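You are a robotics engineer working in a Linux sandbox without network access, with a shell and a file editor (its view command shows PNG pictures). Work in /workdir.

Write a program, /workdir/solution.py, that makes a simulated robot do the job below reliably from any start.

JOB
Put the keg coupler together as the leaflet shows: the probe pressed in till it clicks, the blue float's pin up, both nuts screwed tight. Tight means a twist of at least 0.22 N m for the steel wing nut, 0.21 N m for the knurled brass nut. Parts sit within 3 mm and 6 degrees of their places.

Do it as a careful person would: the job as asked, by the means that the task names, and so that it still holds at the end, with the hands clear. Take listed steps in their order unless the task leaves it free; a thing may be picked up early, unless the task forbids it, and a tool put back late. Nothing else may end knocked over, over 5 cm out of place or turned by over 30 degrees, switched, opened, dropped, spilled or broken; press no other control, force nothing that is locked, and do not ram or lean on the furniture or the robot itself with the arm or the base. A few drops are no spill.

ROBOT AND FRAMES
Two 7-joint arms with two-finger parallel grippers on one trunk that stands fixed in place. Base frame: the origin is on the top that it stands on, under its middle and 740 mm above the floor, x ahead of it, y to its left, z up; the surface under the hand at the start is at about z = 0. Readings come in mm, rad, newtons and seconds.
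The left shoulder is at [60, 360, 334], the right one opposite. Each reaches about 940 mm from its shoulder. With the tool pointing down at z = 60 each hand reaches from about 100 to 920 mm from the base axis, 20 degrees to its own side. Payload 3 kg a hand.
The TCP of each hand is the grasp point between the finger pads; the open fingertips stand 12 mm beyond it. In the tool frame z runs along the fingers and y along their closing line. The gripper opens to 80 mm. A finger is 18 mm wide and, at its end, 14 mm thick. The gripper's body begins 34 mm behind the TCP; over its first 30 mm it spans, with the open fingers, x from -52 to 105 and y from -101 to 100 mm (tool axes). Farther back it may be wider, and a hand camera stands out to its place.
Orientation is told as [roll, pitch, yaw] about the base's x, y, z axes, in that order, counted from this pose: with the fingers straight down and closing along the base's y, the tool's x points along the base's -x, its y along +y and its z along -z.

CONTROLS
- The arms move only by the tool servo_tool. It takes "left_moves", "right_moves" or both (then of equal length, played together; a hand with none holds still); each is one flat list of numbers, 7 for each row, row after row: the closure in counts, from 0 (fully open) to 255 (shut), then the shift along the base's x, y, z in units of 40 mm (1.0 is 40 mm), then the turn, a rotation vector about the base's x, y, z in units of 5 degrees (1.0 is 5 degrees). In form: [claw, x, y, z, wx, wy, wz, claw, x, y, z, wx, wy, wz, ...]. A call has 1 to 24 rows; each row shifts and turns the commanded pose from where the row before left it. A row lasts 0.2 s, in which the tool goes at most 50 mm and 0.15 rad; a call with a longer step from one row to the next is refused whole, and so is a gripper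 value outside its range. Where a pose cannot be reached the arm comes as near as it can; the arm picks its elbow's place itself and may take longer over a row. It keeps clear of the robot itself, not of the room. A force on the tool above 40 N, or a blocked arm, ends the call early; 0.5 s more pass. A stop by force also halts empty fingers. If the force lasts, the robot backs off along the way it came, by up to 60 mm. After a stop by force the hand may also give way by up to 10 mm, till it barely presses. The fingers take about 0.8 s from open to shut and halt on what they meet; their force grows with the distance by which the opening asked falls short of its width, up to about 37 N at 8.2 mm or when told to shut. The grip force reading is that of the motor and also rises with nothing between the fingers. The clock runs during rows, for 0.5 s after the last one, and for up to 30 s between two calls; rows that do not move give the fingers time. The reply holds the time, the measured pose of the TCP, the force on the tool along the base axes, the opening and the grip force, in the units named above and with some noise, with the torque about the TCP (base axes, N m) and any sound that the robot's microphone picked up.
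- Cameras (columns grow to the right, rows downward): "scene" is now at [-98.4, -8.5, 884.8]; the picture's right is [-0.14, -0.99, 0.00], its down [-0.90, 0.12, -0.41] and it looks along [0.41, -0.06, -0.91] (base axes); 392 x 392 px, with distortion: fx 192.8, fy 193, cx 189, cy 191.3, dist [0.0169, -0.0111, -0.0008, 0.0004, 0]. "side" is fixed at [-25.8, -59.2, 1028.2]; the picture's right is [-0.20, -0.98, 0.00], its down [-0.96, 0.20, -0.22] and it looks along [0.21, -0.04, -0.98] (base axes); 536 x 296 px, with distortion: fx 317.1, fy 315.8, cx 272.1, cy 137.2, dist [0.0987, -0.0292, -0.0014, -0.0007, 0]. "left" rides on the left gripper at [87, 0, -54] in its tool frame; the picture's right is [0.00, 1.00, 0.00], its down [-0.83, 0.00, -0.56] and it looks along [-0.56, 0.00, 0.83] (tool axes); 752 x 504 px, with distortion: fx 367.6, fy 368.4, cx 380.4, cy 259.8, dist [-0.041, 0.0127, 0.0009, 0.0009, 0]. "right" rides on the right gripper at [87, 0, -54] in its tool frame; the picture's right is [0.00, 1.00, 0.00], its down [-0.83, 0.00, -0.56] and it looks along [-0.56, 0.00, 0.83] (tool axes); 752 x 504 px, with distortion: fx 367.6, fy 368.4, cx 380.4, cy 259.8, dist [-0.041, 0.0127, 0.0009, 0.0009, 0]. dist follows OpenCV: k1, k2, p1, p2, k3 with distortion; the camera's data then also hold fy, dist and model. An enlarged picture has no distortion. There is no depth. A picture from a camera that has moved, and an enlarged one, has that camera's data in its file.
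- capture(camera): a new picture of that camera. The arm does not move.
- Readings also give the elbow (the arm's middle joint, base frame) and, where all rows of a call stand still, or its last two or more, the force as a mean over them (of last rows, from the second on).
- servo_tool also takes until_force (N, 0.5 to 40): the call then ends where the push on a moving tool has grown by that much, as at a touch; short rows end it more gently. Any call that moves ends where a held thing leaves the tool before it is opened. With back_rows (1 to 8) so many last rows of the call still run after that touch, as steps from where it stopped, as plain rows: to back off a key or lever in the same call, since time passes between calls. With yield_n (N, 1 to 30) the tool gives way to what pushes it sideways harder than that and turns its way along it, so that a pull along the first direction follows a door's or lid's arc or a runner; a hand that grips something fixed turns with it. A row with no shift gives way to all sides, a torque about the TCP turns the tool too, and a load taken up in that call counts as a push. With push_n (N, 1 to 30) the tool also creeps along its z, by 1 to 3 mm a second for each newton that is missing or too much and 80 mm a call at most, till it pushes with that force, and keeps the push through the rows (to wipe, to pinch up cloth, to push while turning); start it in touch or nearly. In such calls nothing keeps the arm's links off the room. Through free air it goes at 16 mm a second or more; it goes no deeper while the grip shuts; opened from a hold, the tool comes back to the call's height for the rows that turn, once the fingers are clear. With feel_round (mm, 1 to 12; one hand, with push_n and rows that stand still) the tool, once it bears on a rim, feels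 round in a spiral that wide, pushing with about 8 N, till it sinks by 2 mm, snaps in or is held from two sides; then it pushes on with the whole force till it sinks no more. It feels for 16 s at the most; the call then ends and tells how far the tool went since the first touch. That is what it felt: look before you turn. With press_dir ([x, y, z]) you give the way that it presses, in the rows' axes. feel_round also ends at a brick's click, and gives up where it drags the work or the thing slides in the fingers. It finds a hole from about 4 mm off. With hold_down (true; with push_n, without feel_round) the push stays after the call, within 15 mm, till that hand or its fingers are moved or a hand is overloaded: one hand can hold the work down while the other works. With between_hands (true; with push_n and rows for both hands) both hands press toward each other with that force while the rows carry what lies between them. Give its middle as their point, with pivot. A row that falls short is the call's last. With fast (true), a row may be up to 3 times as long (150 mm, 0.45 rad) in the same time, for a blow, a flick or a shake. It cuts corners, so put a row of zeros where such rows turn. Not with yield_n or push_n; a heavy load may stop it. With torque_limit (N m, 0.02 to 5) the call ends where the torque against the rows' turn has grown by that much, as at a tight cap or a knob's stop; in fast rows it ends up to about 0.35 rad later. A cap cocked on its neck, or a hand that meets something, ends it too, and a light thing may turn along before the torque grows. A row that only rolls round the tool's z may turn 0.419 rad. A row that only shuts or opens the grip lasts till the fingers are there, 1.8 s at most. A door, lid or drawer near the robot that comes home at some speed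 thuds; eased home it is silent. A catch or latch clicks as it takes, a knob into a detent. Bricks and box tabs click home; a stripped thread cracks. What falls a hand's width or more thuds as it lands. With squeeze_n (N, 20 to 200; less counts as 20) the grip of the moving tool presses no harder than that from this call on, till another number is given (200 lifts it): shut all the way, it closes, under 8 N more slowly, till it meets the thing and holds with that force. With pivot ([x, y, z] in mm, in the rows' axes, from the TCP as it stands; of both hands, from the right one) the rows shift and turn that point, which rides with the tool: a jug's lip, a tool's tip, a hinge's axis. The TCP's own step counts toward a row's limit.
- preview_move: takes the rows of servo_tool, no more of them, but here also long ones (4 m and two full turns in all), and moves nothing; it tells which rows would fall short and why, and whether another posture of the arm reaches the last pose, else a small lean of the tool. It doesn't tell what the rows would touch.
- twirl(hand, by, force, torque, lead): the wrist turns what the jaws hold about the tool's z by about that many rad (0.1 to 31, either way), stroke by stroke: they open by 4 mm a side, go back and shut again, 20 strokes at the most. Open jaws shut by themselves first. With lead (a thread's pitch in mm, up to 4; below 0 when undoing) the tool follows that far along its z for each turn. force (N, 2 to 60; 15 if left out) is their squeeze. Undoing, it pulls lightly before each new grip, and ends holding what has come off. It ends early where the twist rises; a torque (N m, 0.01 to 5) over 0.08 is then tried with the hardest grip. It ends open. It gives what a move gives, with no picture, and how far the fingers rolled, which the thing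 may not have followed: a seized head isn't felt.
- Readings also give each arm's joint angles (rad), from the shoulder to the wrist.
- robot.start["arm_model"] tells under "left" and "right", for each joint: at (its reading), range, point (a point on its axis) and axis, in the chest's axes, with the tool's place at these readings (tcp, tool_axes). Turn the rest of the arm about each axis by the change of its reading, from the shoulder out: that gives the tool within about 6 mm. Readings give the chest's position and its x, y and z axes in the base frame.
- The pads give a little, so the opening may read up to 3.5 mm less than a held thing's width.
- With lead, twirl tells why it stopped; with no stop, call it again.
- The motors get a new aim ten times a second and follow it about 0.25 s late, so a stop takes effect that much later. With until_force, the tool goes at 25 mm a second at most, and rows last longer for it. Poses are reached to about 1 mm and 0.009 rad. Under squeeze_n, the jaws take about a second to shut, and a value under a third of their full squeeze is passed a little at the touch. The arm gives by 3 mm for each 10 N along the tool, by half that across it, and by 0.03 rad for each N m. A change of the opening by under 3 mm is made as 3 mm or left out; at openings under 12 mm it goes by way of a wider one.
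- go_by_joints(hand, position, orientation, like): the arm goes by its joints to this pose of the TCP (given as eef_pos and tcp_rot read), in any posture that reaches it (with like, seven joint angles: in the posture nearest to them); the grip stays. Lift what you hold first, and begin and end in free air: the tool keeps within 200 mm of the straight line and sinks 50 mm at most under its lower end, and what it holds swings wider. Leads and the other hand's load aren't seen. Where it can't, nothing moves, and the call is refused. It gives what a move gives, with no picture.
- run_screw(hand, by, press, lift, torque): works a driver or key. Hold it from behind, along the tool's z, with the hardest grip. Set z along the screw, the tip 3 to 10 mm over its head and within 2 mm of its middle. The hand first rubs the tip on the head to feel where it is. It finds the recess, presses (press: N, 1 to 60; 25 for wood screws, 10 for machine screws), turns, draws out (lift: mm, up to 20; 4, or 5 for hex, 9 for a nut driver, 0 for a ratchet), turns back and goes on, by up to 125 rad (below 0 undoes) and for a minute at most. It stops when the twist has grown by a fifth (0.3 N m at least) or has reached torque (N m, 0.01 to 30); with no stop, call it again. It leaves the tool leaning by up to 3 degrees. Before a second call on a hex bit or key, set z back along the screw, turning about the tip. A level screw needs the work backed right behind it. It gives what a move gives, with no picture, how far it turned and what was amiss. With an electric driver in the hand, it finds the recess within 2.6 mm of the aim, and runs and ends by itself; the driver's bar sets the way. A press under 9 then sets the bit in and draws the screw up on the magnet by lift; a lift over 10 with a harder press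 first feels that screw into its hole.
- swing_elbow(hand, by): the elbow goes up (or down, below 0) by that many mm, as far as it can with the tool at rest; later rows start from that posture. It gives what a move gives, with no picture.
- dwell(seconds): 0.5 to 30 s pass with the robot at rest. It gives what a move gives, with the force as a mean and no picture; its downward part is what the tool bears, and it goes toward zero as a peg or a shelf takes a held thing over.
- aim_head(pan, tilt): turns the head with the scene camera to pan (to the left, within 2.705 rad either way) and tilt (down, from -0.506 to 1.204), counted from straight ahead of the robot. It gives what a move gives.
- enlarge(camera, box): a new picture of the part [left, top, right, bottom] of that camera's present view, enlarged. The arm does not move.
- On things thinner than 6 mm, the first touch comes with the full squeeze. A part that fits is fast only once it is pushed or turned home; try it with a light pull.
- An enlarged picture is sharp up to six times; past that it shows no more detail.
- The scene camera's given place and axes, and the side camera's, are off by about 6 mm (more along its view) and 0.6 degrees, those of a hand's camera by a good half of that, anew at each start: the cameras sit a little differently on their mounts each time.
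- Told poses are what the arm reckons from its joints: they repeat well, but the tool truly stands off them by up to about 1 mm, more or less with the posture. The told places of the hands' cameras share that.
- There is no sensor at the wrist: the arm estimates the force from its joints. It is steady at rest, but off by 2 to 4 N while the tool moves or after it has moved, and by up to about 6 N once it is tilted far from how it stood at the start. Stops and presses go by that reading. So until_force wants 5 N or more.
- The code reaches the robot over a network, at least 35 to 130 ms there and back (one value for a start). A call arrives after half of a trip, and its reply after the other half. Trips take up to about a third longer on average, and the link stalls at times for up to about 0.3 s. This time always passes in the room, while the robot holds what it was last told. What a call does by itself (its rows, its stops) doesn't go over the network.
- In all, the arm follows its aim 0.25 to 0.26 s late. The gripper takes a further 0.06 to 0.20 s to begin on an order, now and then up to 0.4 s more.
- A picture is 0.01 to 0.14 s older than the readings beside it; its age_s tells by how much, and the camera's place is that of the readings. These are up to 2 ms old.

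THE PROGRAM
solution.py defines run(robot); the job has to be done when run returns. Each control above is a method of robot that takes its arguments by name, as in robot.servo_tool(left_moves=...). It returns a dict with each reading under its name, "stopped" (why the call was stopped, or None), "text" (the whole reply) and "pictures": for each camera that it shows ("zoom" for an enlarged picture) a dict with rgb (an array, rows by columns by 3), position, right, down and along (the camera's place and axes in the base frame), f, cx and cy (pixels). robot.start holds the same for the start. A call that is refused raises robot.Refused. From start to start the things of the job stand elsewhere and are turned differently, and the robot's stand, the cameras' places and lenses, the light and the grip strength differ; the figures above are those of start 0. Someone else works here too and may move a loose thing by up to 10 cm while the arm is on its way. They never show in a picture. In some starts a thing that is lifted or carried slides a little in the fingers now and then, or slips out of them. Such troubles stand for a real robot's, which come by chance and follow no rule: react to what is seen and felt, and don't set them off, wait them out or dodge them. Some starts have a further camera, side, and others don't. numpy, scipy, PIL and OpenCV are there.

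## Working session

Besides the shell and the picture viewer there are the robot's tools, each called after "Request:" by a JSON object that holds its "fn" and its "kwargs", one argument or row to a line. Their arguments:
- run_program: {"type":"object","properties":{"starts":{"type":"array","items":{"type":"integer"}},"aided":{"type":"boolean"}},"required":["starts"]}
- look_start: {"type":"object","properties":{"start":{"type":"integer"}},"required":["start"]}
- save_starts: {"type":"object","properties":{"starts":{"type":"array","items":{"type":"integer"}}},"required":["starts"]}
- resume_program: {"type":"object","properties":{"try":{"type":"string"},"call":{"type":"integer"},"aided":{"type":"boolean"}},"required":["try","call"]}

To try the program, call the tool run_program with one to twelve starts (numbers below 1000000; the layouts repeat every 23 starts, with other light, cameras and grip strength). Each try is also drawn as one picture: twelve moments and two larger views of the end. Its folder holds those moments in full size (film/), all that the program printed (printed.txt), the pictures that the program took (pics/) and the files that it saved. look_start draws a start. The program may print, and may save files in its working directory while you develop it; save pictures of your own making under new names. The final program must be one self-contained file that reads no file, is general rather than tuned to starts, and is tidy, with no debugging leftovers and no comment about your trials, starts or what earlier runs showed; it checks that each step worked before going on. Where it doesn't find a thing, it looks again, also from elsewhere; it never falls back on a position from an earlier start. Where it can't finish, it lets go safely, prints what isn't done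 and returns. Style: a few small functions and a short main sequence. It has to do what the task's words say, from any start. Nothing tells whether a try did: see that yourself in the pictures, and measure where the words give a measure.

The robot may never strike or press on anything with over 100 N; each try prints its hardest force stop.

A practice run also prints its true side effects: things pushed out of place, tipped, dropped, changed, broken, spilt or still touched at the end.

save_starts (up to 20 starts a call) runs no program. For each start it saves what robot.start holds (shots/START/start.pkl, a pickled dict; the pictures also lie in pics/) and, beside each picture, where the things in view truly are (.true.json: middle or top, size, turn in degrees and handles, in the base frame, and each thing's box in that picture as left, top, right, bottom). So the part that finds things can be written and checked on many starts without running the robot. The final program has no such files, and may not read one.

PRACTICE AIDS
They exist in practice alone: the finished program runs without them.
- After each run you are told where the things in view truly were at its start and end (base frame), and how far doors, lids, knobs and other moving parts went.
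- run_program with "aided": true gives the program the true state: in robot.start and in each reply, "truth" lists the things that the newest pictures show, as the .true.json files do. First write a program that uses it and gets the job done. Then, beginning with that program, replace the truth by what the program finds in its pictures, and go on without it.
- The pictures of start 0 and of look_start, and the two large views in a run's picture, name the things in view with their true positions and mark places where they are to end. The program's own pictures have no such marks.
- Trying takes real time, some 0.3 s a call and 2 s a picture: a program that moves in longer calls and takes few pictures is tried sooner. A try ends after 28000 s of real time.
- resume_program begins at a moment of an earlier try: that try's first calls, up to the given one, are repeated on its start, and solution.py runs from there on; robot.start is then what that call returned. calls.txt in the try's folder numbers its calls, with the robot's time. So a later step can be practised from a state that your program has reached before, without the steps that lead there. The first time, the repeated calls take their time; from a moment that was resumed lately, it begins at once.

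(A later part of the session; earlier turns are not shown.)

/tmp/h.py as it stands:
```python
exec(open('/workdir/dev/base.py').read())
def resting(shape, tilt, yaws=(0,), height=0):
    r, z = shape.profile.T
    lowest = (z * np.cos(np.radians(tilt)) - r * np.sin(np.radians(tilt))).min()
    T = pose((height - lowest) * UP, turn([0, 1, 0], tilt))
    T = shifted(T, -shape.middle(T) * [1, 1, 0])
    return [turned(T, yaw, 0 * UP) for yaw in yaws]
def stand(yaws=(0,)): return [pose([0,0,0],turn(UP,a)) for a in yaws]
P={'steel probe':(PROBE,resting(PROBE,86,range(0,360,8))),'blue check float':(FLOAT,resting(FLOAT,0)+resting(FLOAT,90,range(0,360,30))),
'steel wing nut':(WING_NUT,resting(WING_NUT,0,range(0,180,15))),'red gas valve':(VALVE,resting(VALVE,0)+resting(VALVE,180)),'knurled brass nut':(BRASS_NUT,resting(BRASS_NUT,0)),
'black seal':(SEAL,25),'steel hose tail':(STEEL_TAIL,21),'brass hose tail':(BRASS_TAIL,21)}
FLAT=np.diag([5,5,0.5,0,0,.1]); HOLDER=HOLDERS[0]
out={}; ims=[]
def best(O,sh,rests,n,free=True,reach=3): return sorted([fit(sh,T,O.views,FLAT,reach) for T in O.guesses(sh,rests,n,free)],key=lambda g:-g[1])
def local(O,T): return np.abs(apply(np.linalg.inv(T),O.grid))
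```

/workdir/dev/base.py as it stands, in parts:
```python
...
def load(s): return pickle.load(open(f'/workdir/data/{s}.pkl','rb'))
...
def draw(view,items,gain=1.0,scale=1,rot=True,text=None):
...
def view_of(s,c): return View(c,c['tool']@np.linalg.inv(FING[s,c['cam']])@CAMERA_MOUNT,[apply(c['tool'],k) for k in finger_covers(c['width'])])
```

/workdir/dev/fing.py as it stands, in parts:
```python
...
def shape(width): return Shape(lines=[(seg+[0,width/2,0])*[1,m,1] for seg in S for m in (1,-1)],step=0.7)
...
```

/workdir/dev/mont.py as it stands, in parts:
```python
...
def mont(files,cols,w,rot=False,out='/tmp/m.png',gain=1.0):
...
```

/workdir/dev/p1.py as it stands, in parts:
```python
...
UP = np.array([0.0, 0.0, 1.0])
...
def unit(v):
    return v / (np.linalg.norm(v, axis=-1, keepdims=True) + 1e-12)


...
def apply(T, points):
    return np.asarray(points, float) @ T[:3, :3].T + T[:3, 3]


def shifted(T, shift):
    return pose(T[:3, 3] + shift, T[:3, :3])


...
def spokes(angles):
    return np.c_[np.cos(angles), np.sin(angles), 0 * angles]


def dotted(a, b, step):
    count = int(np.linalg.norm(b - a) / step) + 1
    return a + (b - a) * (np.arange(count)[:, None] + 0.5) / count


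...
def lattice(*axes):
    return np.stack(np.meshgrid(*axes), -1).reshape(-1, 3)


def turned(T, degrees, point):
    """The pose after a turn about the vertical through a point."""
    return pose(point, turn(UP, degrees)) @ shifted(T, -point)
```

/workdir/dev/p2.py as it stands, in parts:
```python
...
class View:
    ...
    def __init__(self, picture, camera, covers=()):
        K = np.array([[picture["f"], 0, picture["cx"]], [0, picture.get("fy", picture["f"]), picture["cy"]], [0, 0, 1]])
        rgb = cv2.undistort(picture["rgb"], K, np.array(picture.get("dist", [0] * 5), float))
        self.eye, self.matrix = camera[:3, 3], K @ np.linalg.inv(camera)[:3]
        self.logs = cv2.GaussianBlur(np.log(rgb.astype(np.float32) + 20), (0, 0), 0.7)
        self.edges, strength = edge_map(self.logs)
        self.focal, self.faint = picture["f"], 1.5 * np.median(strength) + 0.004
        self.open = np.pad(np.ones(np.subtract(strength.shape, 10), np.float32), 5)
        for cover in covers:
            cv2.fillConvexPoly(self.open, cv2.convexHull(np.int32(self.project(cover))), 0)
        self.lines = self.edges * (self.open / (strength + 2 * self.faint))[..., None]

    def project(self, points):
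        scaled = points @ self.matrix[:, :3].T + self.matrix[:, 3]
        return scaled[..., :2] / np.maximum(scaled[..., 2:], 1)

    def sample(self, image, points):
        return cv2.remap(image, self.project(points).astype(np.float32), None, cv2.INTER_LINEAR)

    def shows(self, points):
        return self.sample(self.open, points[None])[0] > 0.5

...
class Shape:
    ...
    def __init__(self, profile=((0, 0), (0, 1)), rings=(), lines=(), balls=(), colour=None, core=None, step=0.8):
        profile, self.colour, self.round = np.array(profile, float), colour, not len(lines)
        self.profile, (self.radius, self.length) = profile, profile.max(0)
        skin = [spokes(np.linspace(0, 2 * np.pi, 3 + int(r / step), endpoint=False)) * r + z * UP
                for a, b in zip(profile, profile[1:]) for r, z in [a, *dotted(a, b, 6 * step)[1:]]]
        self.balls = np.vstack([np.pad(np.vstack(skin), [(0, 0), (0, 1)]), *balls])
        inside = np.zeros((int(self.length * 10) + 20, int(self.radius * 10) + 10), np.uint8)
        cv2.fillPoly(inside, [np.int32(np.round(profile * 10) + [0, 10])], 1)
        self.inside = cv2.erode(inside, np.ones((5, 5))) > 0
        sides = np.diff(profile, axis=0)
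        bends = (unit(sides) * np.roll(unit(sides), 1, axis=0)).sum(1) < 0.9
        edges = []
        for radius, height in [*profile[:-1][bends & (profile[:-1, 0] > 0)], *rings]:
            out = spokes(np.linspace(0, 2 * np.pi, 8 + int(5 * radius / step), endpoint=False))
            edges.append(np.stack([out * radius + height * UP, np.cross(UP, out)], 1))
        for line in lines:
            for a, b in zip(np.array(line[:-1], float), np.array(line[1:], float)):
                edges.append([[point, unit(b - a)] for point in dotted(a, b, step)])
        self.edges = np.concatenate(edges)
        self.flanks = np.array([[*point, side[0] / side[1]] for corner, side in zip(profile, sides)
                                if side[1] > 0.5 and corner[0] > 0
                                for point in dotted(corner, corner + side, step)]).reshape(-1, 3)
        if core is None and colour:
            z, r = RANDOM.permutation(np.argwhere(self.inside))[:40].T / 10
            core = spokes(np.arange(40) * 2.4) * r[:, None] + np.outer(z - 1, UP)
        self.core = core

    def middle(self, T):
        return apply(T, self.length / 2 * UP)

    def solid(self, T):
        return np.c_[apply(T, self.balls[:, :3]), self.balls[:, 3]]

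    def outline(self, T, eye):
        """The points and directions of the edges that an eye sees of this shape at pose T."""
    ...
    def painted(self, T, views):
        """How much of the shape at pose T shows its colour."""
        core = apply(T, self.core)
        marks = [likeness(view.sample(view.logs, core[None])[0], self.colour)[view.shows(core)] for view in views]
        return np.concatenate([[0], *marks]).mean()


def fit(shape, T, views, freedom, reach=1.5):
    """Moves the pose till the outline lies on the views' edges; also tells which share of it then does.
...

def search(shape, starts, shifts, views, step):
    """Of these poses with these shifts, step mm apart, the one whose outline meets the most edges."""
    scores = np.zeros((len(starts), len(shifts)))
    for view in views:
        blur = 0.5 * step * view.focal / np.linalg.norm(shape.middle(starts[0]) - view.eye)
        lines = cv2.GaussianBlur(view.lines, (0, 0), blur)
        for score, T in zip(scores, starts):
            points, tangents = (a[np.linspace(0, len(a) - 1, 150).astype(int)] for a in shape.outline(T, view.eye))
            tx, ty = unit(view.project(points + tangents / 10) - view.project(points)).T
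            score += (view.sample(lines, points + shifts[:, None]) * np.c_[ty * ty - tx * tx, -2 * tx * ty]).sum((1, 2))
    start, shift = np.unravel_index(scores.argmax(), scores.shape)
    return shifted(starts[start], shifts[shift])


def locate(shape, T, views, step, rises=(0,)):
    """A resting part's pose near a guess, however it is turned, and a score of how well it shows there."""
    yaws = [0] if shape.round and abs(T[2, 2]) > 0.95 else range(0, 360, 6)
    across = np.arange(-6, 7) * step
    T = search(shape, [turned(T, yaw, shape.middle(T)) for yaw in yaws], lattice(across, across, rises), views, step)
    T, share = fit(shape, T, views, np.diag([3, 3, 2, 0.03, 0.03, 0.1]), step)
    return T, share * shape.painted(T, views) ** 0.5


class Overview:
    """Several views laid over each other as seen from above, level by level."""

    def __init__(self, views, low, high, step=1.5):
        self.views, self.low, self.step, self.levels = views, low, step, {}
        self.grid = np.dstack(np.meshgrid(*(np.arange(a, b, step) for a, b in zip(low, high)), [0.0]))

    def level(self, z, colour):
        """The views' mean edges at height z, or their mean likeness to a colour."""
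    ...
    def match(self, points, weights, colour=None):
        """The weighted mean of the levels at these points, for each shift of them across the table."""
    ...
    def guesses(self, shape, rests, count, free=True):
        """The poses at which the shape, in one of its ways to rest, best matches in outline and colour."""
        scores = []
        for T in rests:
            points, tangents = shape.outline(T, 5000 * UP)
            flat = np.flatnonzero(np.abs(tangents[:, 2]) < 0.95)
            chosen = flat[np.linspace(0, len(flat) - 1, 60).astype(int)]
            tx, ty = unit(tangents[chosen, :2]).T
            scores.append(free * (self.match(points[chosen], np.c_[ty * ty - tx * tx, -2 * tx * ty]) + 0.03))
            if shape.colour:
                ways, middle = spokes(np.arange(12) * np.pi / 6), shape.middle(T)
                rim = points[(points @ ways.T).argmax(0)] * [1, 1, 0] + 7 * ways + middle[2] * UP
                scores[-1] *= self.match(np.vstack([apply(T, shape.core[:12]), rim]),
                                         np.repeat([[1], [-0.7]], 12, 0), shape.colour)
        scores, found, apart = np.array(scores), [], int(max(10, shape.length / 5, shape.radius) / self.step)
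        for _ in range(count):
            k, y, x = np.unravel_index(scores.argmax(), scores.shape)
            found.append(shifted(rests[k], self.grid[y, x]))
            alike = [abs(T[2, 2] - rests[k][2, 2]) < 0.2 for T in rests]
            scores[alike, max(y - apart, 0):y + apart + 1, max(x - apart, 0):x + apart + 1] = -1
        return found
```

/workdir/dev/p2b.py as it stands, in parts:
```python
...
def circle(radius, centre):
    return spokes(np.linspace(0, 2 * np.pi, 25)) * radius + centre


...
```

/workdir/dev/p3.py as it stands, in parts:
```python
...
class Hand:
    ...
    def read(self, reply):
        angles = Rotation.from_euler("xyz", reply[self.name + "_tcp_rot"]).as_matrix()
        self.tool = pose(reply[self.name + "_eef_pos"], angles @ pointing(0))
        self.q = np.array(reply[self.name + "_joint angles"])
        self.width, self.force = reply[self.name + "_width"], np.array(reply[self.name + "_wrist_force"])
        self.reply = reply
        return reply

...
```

View /tmp/m.png

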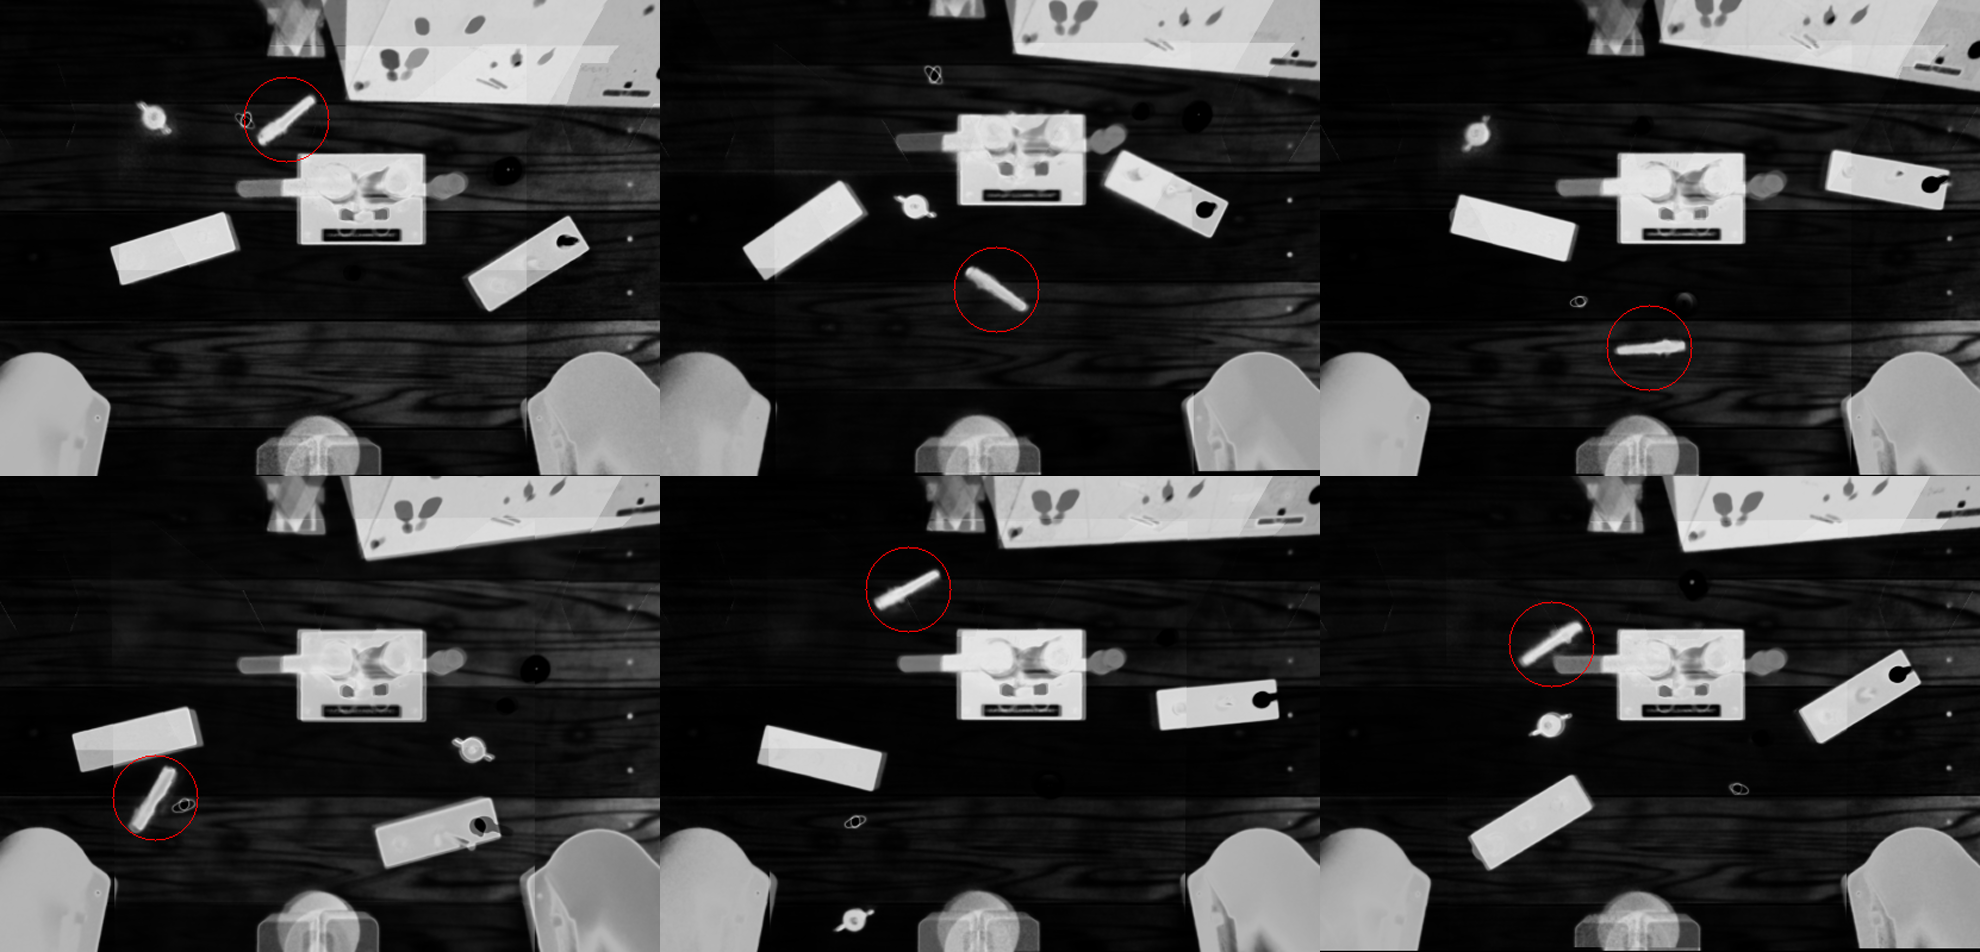

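```bash
cd /workdir; python3 - <<'E'
p=open('dev/p2.py').read()
p=p.replace('''                ways, middle = spokes(np.arange(12) * np.pi / 6), shape.middle(T)
                rim = points[(points @ ways.T).argmax(0)] * [1, 1, 0] + 7 * ways + middle[2] * UP
                scores[-1] *= self.match(np.vstack([apply(T, shape.core[:12]), rim]),
                                         np.repeat([[1], [-0.7]], 12, 0), shape.colour)
''','''                ways, middle = spokes(np.arange(25) * np.pi / 12), shape.middle(T)
                rim = points[(points @ ways.T).argmax(0)] * [1, 1, 0] + 7 * ways + middle[2] * UP
                rim = np.vstack([dotted(a, b, 2) for a, b in zip(rim, rim[1:])])
                samples = np.vstack([apply(T, shape.core[:12]), rim[np.arange(12) * len(rim) // 12]])
                scores[-1] *= self.match(samples, np.repeat([[1], [-0.7]], 12, 0), shape.colour) ** 2
''')
p=p.replace("+ 0.03))","+ 0.06))")
p=p.replace("core = spokes(np.arange(40) * 2.4) * r[:, None] + np.outer(z - 1, UP)","core = spokes(np.arange(40) * 2.4) * 0.7 * r[:, None] + np.outer(z - 1, UP)")
open('dev/p2.py','w').write(p)
E
cat > /tmp/e.py <<'E'
exec(open('/tmp/h.py').read())
for s in map(int,sys.argv[1:]):
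    d=load(s); vs=[view_of(s,c) for c in d['log'] if c['tag'] in('ahead','down')]
    pl=pickle.load(open(f'/workdir/data/places{s}.pkl','rb'))
    O=Overview(vs,(-20,-430),(580,400),1.5)
    free=~(local(O,pl['leaflet'])<[105,215,99]).all(-1)
    plate=(local(O,pl['coupler'])<[45,70,99]).all(-1)
    for h in ('h0','h1'): free&=~(local(O,pl[h])<[78,28,99]).all(-1)
    G=O.guesses(PROBE,P['steel probe'][1],6,free&~plate)
    tr=d['truth']['steel probe']['centre']
    L=[locate(PROBE,T,vs,2,(0,7)) for T in G]
    print(s,tr,[round(np.linalg.norm((PROBE.middle(T)-tr)[:2])) for T in G],[(round(np.linalg.norm((PROBE.middle(T)-tr)[:2])),round(a*100)) for T,a in L],flush=True)
E
export OMP_NUM_THREADS=1; (python3 /tmp/e.py $(seq 0 11) > /tmp/o1 2>&1 & python3 /tmp/e.py $(seq 12 22) > /tmp/o2 2>&1; wait); cat /tmp/o1 /tmp/o2
```

```text
0 [269.0, -114.0, 20.0] [259, 305, 283, 141, 244, 279] [(255, 17), (292, 18), (283, 23), (132, 21), (230, 15), (268, 22)]
1 [151.0, 245.0, 13.0] [3, 277, 398, 416, 304, 298] [(7, 24), (285, 23), (399, 26), (425, 23), (292, 14), (291, 15)]
2 [429.0, 40.0, 13.0] [3, 118, 200, 183, 73, 565] [(2, 46), (119, 25), (191, 25), (190, 22), (75, 13), (555, 29)]
3 [250.0, 311.0, 13.0] [436, 298, 2, 444, 423, 433] [(426, 25), (307, 22), (2, 39), (454, 23), (421, 20), (431, 20)]
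4 [215.0, -23.0, 13.0] [177, 164, 206, 1, 355, 129] [(176, 20), (153, 26), (207, 18), (1, 39), (358, 21), (128, 5)]
5 [200.0, 46.0, 13.0] [1, 203, 114, 224, 318, 268] [(1, 50), (194, 25), (119, 23), (233, 23), (316, 24), (280, 13)]
6 [245.0, -37.0, 15.0] [3, 89, 108, 131, 129, 28] [(19, 20), (83, 24), (100, 24), (142, 22), (128, 15), (35, 22)]
7 [368.0, 109.0, 13.0] [105, 238, 1, 233, 174, 86] [(110, 29), (237, 24), (1, 38), (241, 23), (170, 22), (75, 15)]
8 [387.0, 104.0, 13.0] [3, 238, 176, 112, 230, 153] [(0, 42), (236, 24), (164, 23), (119, 22), (239, 23), (156, 22)]
9 [112.0, 186.0, 13.0] [396, 0, 309, 417, 482, 420] [(395, 25), (2, 46), (307, 23), (432, 24), (484, 19), (410, 25)]
10 [247.0, -62.0, 15.0] [2, 104, 90, 115, 141, 38] [(10, 21), (88, 20), (89, 24), (123, 20), (159, 19), (28, 18)]
11 [82.0, 135.0, 13.0] [258, 347, 2, 370, 300, 373] [(263, 24), (344, 23), (2, 48), (378, 22), (291, 13), (371, 17)]
12 [141.0, -14.0, 13.0] [201, 175, 1, 232, 221, 248] [(203, 23), (175, 26), (1, 48), (240, 23), (219, 14), (252, 19)]
13 [188.0, -88.0, 13.0] [176, 396, 1, 210, 204, 300] [(176, 20), (393, 21), (1, 39), (222, 22), (203, 26), (291, 25)]
14 [393.0, 141.0, 13.0] [2, 185, 403, 171, 129, 145] [(2, 38), (177, 16), (388, 16), (173, 20), (126, 14), (154, 19)]
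15 [333.0, 221.0, 13.0] [2, 344, 202, 344, 201, 272] [(2, 44), (332, 26), (210, 23), (354, 22), (189, 16), (272, 24)]
16 [261.0, 88.0, 13.0] [1, 86, 214, 226, 119, 214] [(1, 46), (93, 24), (214, 21), (237, 21), (107, 14), (222, 18)]
17 [174.0, 205.0, 13.0] [231, 356, 369, 261, 4, 212] [(239, 21), (354, 22), (380, 21), (261, 19), (16, 15), (212, 14)]
18 [436.0, 88.0, 13.0] [141, 245, 229, 103, 4, 192] [(145, 24), (240, 25), (237, 23), (100, 14), (4, 32), (188, 17)]
19 [343.0, 125.0, 13.0] [109, 248, 0, 248, 220, 162] [(120, 23), (235, 25), (1, 38), (258, 22), (221, 26), (161, 23)]
20 [380.0, 92.0, 13.0] [225, 98, 2, 217, 72, 185] [(222, 24), (105, 24), (1, 42), (228, 22), (62, 14), (185, 27)]
21 [389.0, 46.0, 15.0] [2, 186, 174, 80, 139, 39] [(3, 34), (175, 25), (183, 23), (84, 22), (140, 26), (41, 21)]
22 [472.0, -74.0, 13.0] [3, 121, 137, 92, 331, 46] [(4, 43), (120, 22), (139, 22), (89, 24), (329, 18), (42, 26)]
```

```bash
cd /workdir; cat > /tmp/e.py <<'E'
exec(open('/tmp/h.py').read())
def hide(self, balls):
    sizes = self.focal * (balls[:, 3] + 4) / np.linalg.norm(balls[:, :3] - self.eye, axis=1)
    for centre, size in zip(np.int32(self.project(balls[:, :3])).tolist(), sizes):
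        cv2.circle(self.open, centre, int(size), 0, -1)
for s in map(int,sys.argv[1:]):
    d=load(s); vs=[view_of(s,c) for c in d['log'] if c['tag'] in('ahead','down')]
    pl=pickle.load(open(f'/workdir/data/places{s}.pkl','rb'))
    B=COUPLER.solid(pl['coupler']); B=B[B[:,2]>20]
    for v in vs: hide(v,B); v.lines*=v.open[...,None]
    O=Overview(vs,(-20,-430),(580,400),1.5)
    free=~(local(O,pl['leaflet'])<[105,215,99]).all(-1)
    for h in ('h0','h1'): free&=~(local(O,pl[h])<[78,28,99]).all(-1)
    G=O.guesses(PROBE,P['steel probe'][1],10 if s==0 else 5,free)
    tr=d['truth']['steel probe']['centre']
    L=[locate(PROBE,T,vs,1,(0,7)) for T in G]
    print(s,tr,[round(np.linalg.norm((PROBE.middle(T)-tr)[:2])) for T in G],[(round(np.linalg.norm((PROBE.middle(T)-tr)[:2])),round(a*100)) for T,a in L],flush=True)
    if s in (0,1,6,10): ims.append(draw(vs[3],[(PROBE,T) for T,_ in L],1.2,2))
if ims: mont(ims,2,900,out='/tmp/m.png')
E
export OMP_NUM_THREADS=1; (python3 /tmp/e.py $(seq 0 11) > /tmp/o1 2>&1 & python3 /tmp/e.py $(seq 12 22) > /tmp/o2 2>&1; wait); cat /tmp/o1 /tmp/o2
```

```text
0 [269.0, -114.0, 20.0] [77, 259, 305, 26, 116, 283, 144, 244, 279, 110] [(75, 21), (255, 17), (303, 16), (27, 25), (122, 13), (285, 23), (142, 26), (238, 15), (284, 19), (112, 23)]
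1 [151.0, 245.0, 13.0] [402, 3, 416, 291, 341] [(400, 21), (3, 31), (416, 21), (285, 15), (338, 34)]
2 [429.0, 40.0, 13.0] [202, 182, 3, 137, 118] [(196, 23), (186, 14), (2, 46), (135, 14), (125, 38)]
3 [250.0, 311.0, 13.0] [436, 444, 2, 329, 411] [(434, 22), (439, 17), (1, 40), (332, 23), (408, 22)]
4 [215.0, -23.0, 13.0] [175, 147, 206, 184, 215] [(175, 18), (153, 31), (203, 21), (179, 24), (218, 28)]
5 [200.0, 46.0, 13.0] [1, 223, 202, 111, 175] [(1, 50), (217, 17), (199, 23), (109, 14), (172, 22)]
6 [245.0, -37.0, 15.0] [3, 108, 96, 132, 66] [(4, 37), (105, 25), (93, 31), (130, 21), (75, 21)]
7 [368.0, 109.0, 13.0] [233, 238, 122, 1, 148] [(232, 22), (236, 23), (128, 31), (2, 42), (153, 32)]
8 [387.0, 104.0, 13.0] [3, 230, 238, 181, 221] [(0, 47), (232, 18), (236, 21), (178, 21), (215, 23)]
9 [112.0, 186.0, 13.0] [394, 301, 420, 0, 370] [(394, 25), (307, 27), (413, 16), (2, 46), (367, 20)]
10 [247.0, -62.0, 15.0] [2, 90, 116, 68, 98] [(4, 16), (88, 21), (113, 22), (61, 20), (95, 29)]
11 [82.0, 135.0, 13.0] [343, 369, 328, 2, 318] [(343, 24), (366, 19), (327, 29), (2, 48), (317, 24)]
12 [141.0, -14.0, 13.0] [202, 233, 1, 180, 168] [(204, 25), (241, 18), (1, 48), (179, 24), (174, 24)]
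13 [188.0, -88.0, 13.0] [176, 212, 198, 396, 232] [(179, 22), (207, 19), (203, 30), (394, 22), (233, 28)]
14 [393.0, 141.0, 13.0] [2, 269, 277, 185, 403] [(1, 38), (274, 16), (271, 20), (179, 15), (405, 15)]
15 [333.0, 221.0, 13.0] [344, 2, 344, 315, 227] [(339, 22), (2, 44), (343, 23), (317, 30), (222, 14)]
16 [261.0, 88.0, 13.0] [1, 216, 228, 192, 152] [(2, 47), (215, 23), (226, 22), (186, 22), (151, 26)]
17 [174.0, 205.0, 13.0] [355, 371, 244, 296, 295] [(352, 19), (378, 16), (238, 12), (297, 29), (294, 22)]
18 [436.0, 88.0, 13.0] [245, 229, 163, 232, 157] [(240, 24), (230, 17), (167, 19), (227, 22), (159, 31)]
19 [343.0, 125.0, 13.0] [249, 248, 0, 164, 143] [(244, 24), (250, 18), (1, 41), (160, 21), (141, 27)]
20 [380.0, 92.0, 13.0] [225, 217, 2, 207, 105] [(218, 26), (217, 24), (1, 41), (202, 24), (105, 28)]
21 [389.0, 46.0, 15.0] [187, 1, 174, 51, 103] [(183, 21), (2, 36), (174, 22), (47, 25), (100, 14)]
22 [472.0, -74.0, 13.0] [3, 121, 143, 89, 26] [(2, 49), (118, 26), (138, 28), (89, 19), (20, 22)]
```

View /tmp/m.png

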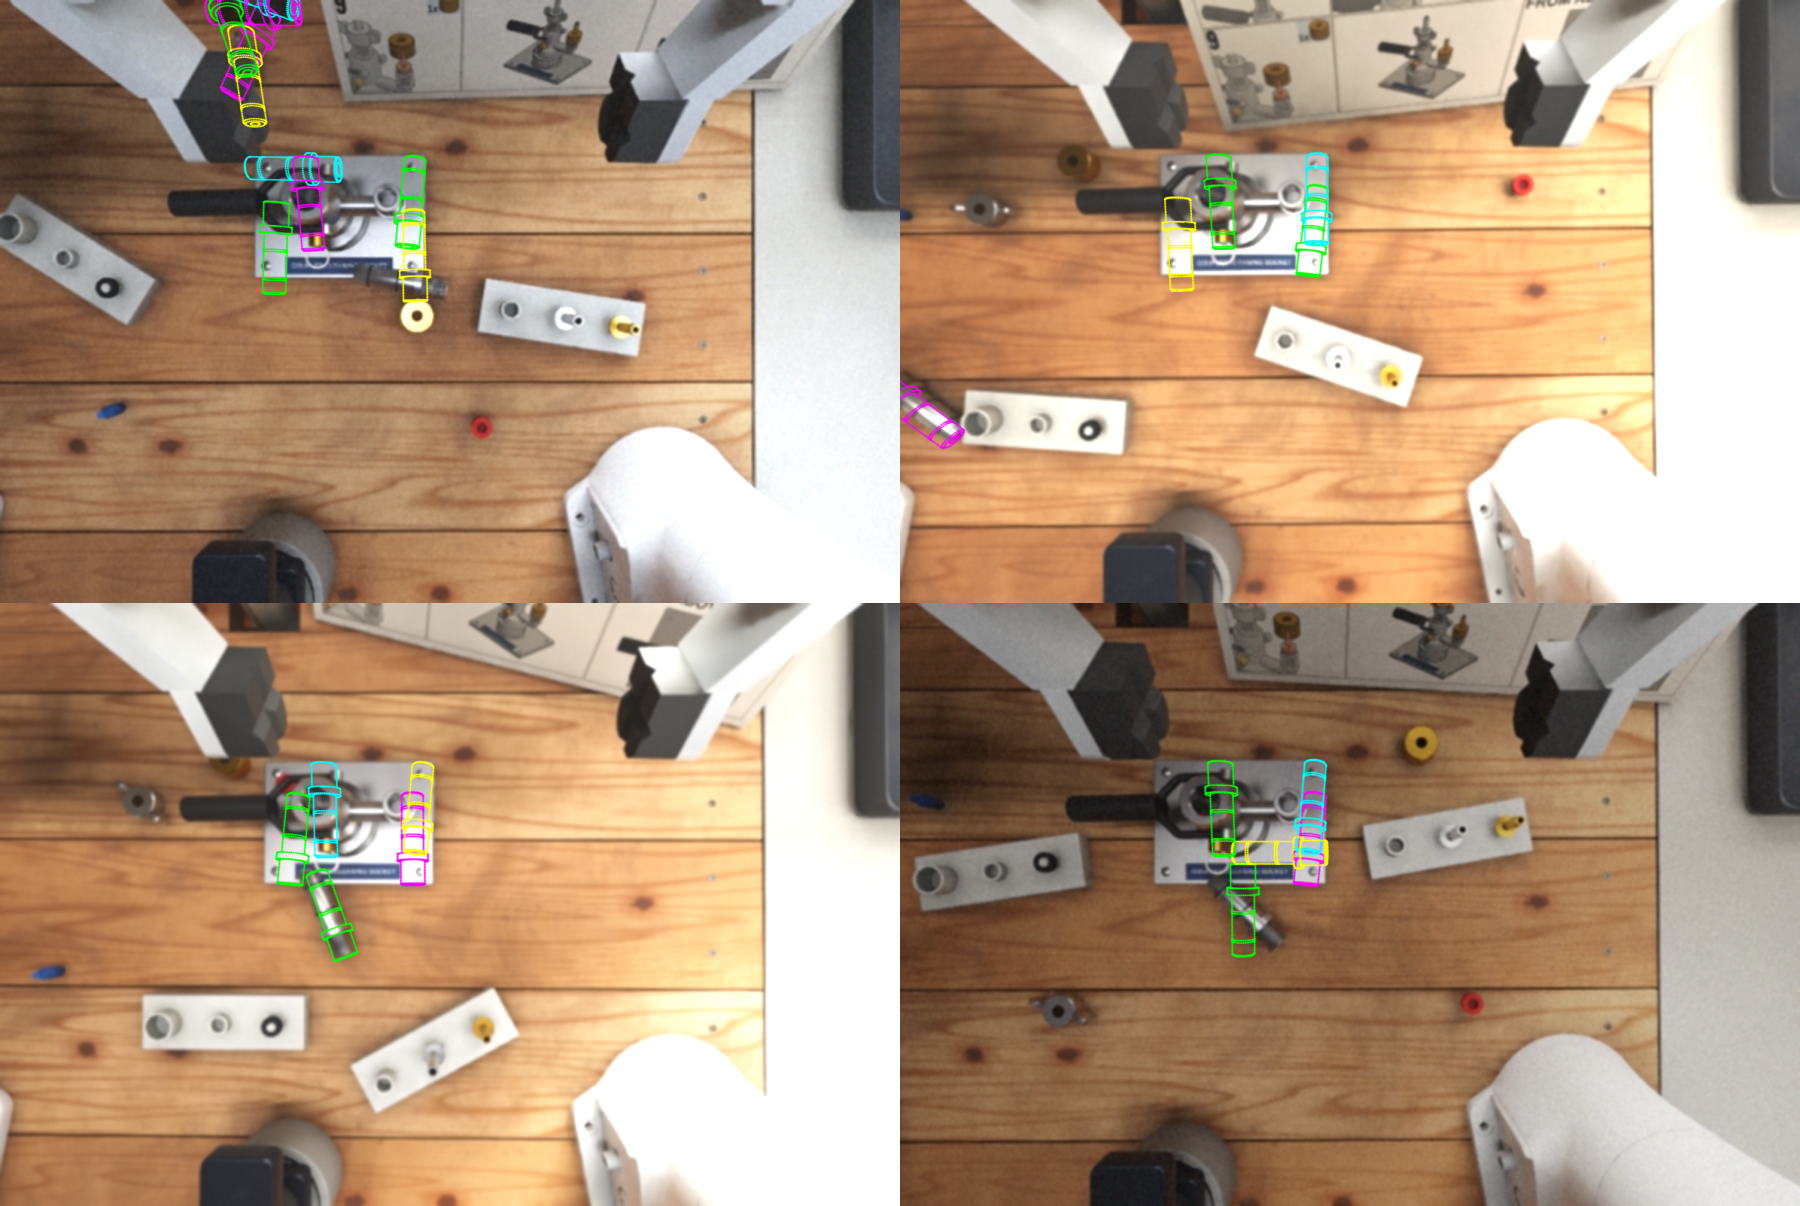

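```bash
cd /workdir; python3 - <<'E'
p=open('dev/p2.py').read()
a=p.index('def search'); b=p.index('class Overview')
p=p[:a]+'''def search(shape, starts, shifts, views, step):
    """These poses, each at the shift (they are step mm apart) where its outline meets most edges; the best first."""
    scores = np.zeros((len(starts), len(shifts)))
    for view in views:
        blur = 0.5 * step * view.focal / np.linalg.norm(shape.middle(starts[0]) - view.eye)
        lines = cv2.GaussianBlur(view.lines, (0, 0), blur)
        for score, T in zip(scores, starts):
            points, tangents = (a[np.linspace(0, len(a) - 1, 120).astype(int)] for a in shape.outline(T, view.eye))
            tx, ty = unit(view.project(points + tangents / 10) - view.project(points)).T
            found = view.sample(lines, points + shifts[:, None]).reshape(len(shifts), -1)
            score += found @ np.c_[ty * ty - tx * tx, -2 * tx * ty].ravel()
    return [shifted(starts[k], shifts[scores[k].argmax()]) for k in np.argsort(-scores.max(1))]


def locate(shape, T, views, span, rises=(0,)):
    """A resting part's pose within span mm of a guess, however it is turned, and a score of how well it shows."""
    yaws = [0] if shape.round and abs(T[2, 2]) > 0.95 else range(0, 360, 6)
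    across = np.linspace(-span, span, 21)
    starts = search(shape, [turned(T, yaw, shape.middle(T)) for yaw in yaws], lattice(across, across, rises), views, span / 10)
    fits = [fit(shape, T, views, np.diag([3, 3, 2, 0.05, 0.05, 0.1]), 1 + span / 15) for T in starts[:6]]
    return max(((T, share * shape.painted(T, views) ** 0.5) for T, share in fits), key=lambda found: found[1])


'''+p[b:]
p=p.replace("int(max(10, shape.length / 5, shape.radius) / self.step)","int(max(10, shape.length / 4, shape.radius) / self.step)")
p=p.replace("self.open / (strength + 2 * self.faint)","self.open / (strength + self.faint)")
open('dev/p2.py','w').write(p)
E
cat > /tmp/e.py <<'E'
exec(open('/tmp/h.py').read())
for s in map(int,sys.argv[1:]):
    d=load(s); vs=[view_of(s,c) for c in d['log'] if c['tag'] in('ahead','down')]
    pl=pickle.load(open(f'/workdir/data/places{s}.pkl','rb'))
    O=Overview(vs,(-20,-430),(580,400),1.5)
    free=~(local(O,pl['leaflet'])<[105,215,99]).all(-1)&~(local(O,pl['post'])<[45,45,99]).all(-1)
    free&=~(local(O,pl['coupler'])<[40,125,99]).all(-1)
    for h in ('h0','h1'): free&=~(local(O,pl[h])<[78,28,99]).all(-1)
    G=O.guesses(PROBE,P['steel probe'][1],8 if s==0 else 4,free)
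    tr=d['truth']['steel probe']['centre']; t=time.time()
    L=[locate(PROBE,T,vs,20,(0,5)) for T in G]
    print(s,round(time.time()-t),tr,[round(np.linalg.norm((PROBE.middle(T)-tr)[:2])) for T in G],[(round(np.linalg.norm((PROBE.middle(T)-tr)[:2])),round(a*100)) for T,a in L],flush=True)
E
export OMP_NUM_THREADS=1; (python3 /tmp/e.py $(seq 0 11) > /tmp/o1 2>&1 & python3 /tmp/e.py $(seq 12 22) > /tmp/o2 2>&1; wait); cat /tmp/o1 /tmp/o2
```

```text
0 19 [269.0, -114.0, 20.0] [259, 346, 241, 511, 280, 449, 251, 25] [(265, 22), (331, 28), (231, 16), (497, 15), (283, 17), (430, 15), (250, 16), (34, 26)]
1 9 [151.0, 245.0, 13.0] [3, 405, 298, 586] [(8, 25), (406, 23), (305, 19), (576, 29)]
2 11 [429.0, 40.0, 13.0] [3, 565, 145, 34] [(2, 46), (557, 31), (156, 21), (47, 16)]
3 8 [250.0, 311.0, 13.0] [2, 423, 433, 407] [(2, 40), (424, 21), (429, 22), (395, 21)]
4 8 [215.0, -23.0, 13.0] [1, 221, 129, 159] [(1, 39), (207, 29), (135, 12), (169, 14)]
5 9 [200.0, 46.0, 13.0] [1, 268, 190, 421] [(1, 50), (289, 16), (198, 19), (411, 26)]
6 8 [245.0, -37.0, 15.0] [3, 28, 141, 231] [(4, 36), (36, 22), (148, 18), (241, 18)]
7 8 [368.0, 109.0, 13.0] [1, 202, 428, 127] [(2, 42), (188, 26), (412, 14), (129, 21)]
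8 9 [387.0, 104.0, 13.0] [3, 176, 395, 579] [(0, 42), (164, 23), (415, 18), (566, 26)]
9 8 [112.0, 186.0, 13.0] [0, 418, 179, 115] [(2, 46), (408, 29), (170, 20), (123, 27)]
10 8 [247.0, -62.0, 15.0] [2, 38, 24, 131] [(1, 41), (18, 22), (24, 24), (135, 18)]
11 8 [82.0, 135.0, 13.0] [2, 373, 161, 202] [(2, 48), (371, 17), (151, 19), (195, 14)]
12 9 [141.0, -14.0, 13.0] [1, 248, 364, 153] [(1, 48), (233, 19), (355, 14), (154, 22)]
13 9 [188.0, -88.0, 13.0] [1, 300, 195, 238] [(2, 35), (295, 27), (192, 17), (217, 31)]
14 9 [393.0, 141.0, 13.0] [2, 403, 129, 437] [(2, 38), (416, 18), (125, 16), (437, 14)]
15 8 [333.0, 221.0, 13.0] [2, 316, 638, 347] [(2, 45), (316, 26), (631, 24), (341, 20)]
16 8 [261.0, 88.0, 13.0] [1, 212, 210, 154] [(1, 46), (204, 23), (213, 21), (148, 22)]
17 8 [174.0, 205.0, 13.0] [4, 212, 256, 55] [(22, 17), (202, 20), (276, 18), (66, 25)]
18 8 [436.0, 88.0, 13.0] [4, 191, 499, 455] [(1, 42), (200, 26), (489, 21), (440, 19)]
19 8 [343.0, 125.0, 13.0] [0, 220, 162, 392] [(1, 38), (220, 28), (161, 23), (371, 16)]
20 8 [380.0, 92.0, 13.0] [2, 185, 233, 402] [(1, 42), (195, 18), (228, 25), (409, 24)]
21 8 [389.0, 46.0, 15.0] [2, 139, 188, 480] [(1, 35), (144, 26), (189, 18), (463, 14)]
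22 11 [472.0, -74.0, 13.0] [3, 331, 46, 532] [(2, 49), (328, 20), (50, 26), (511, 24)]
```

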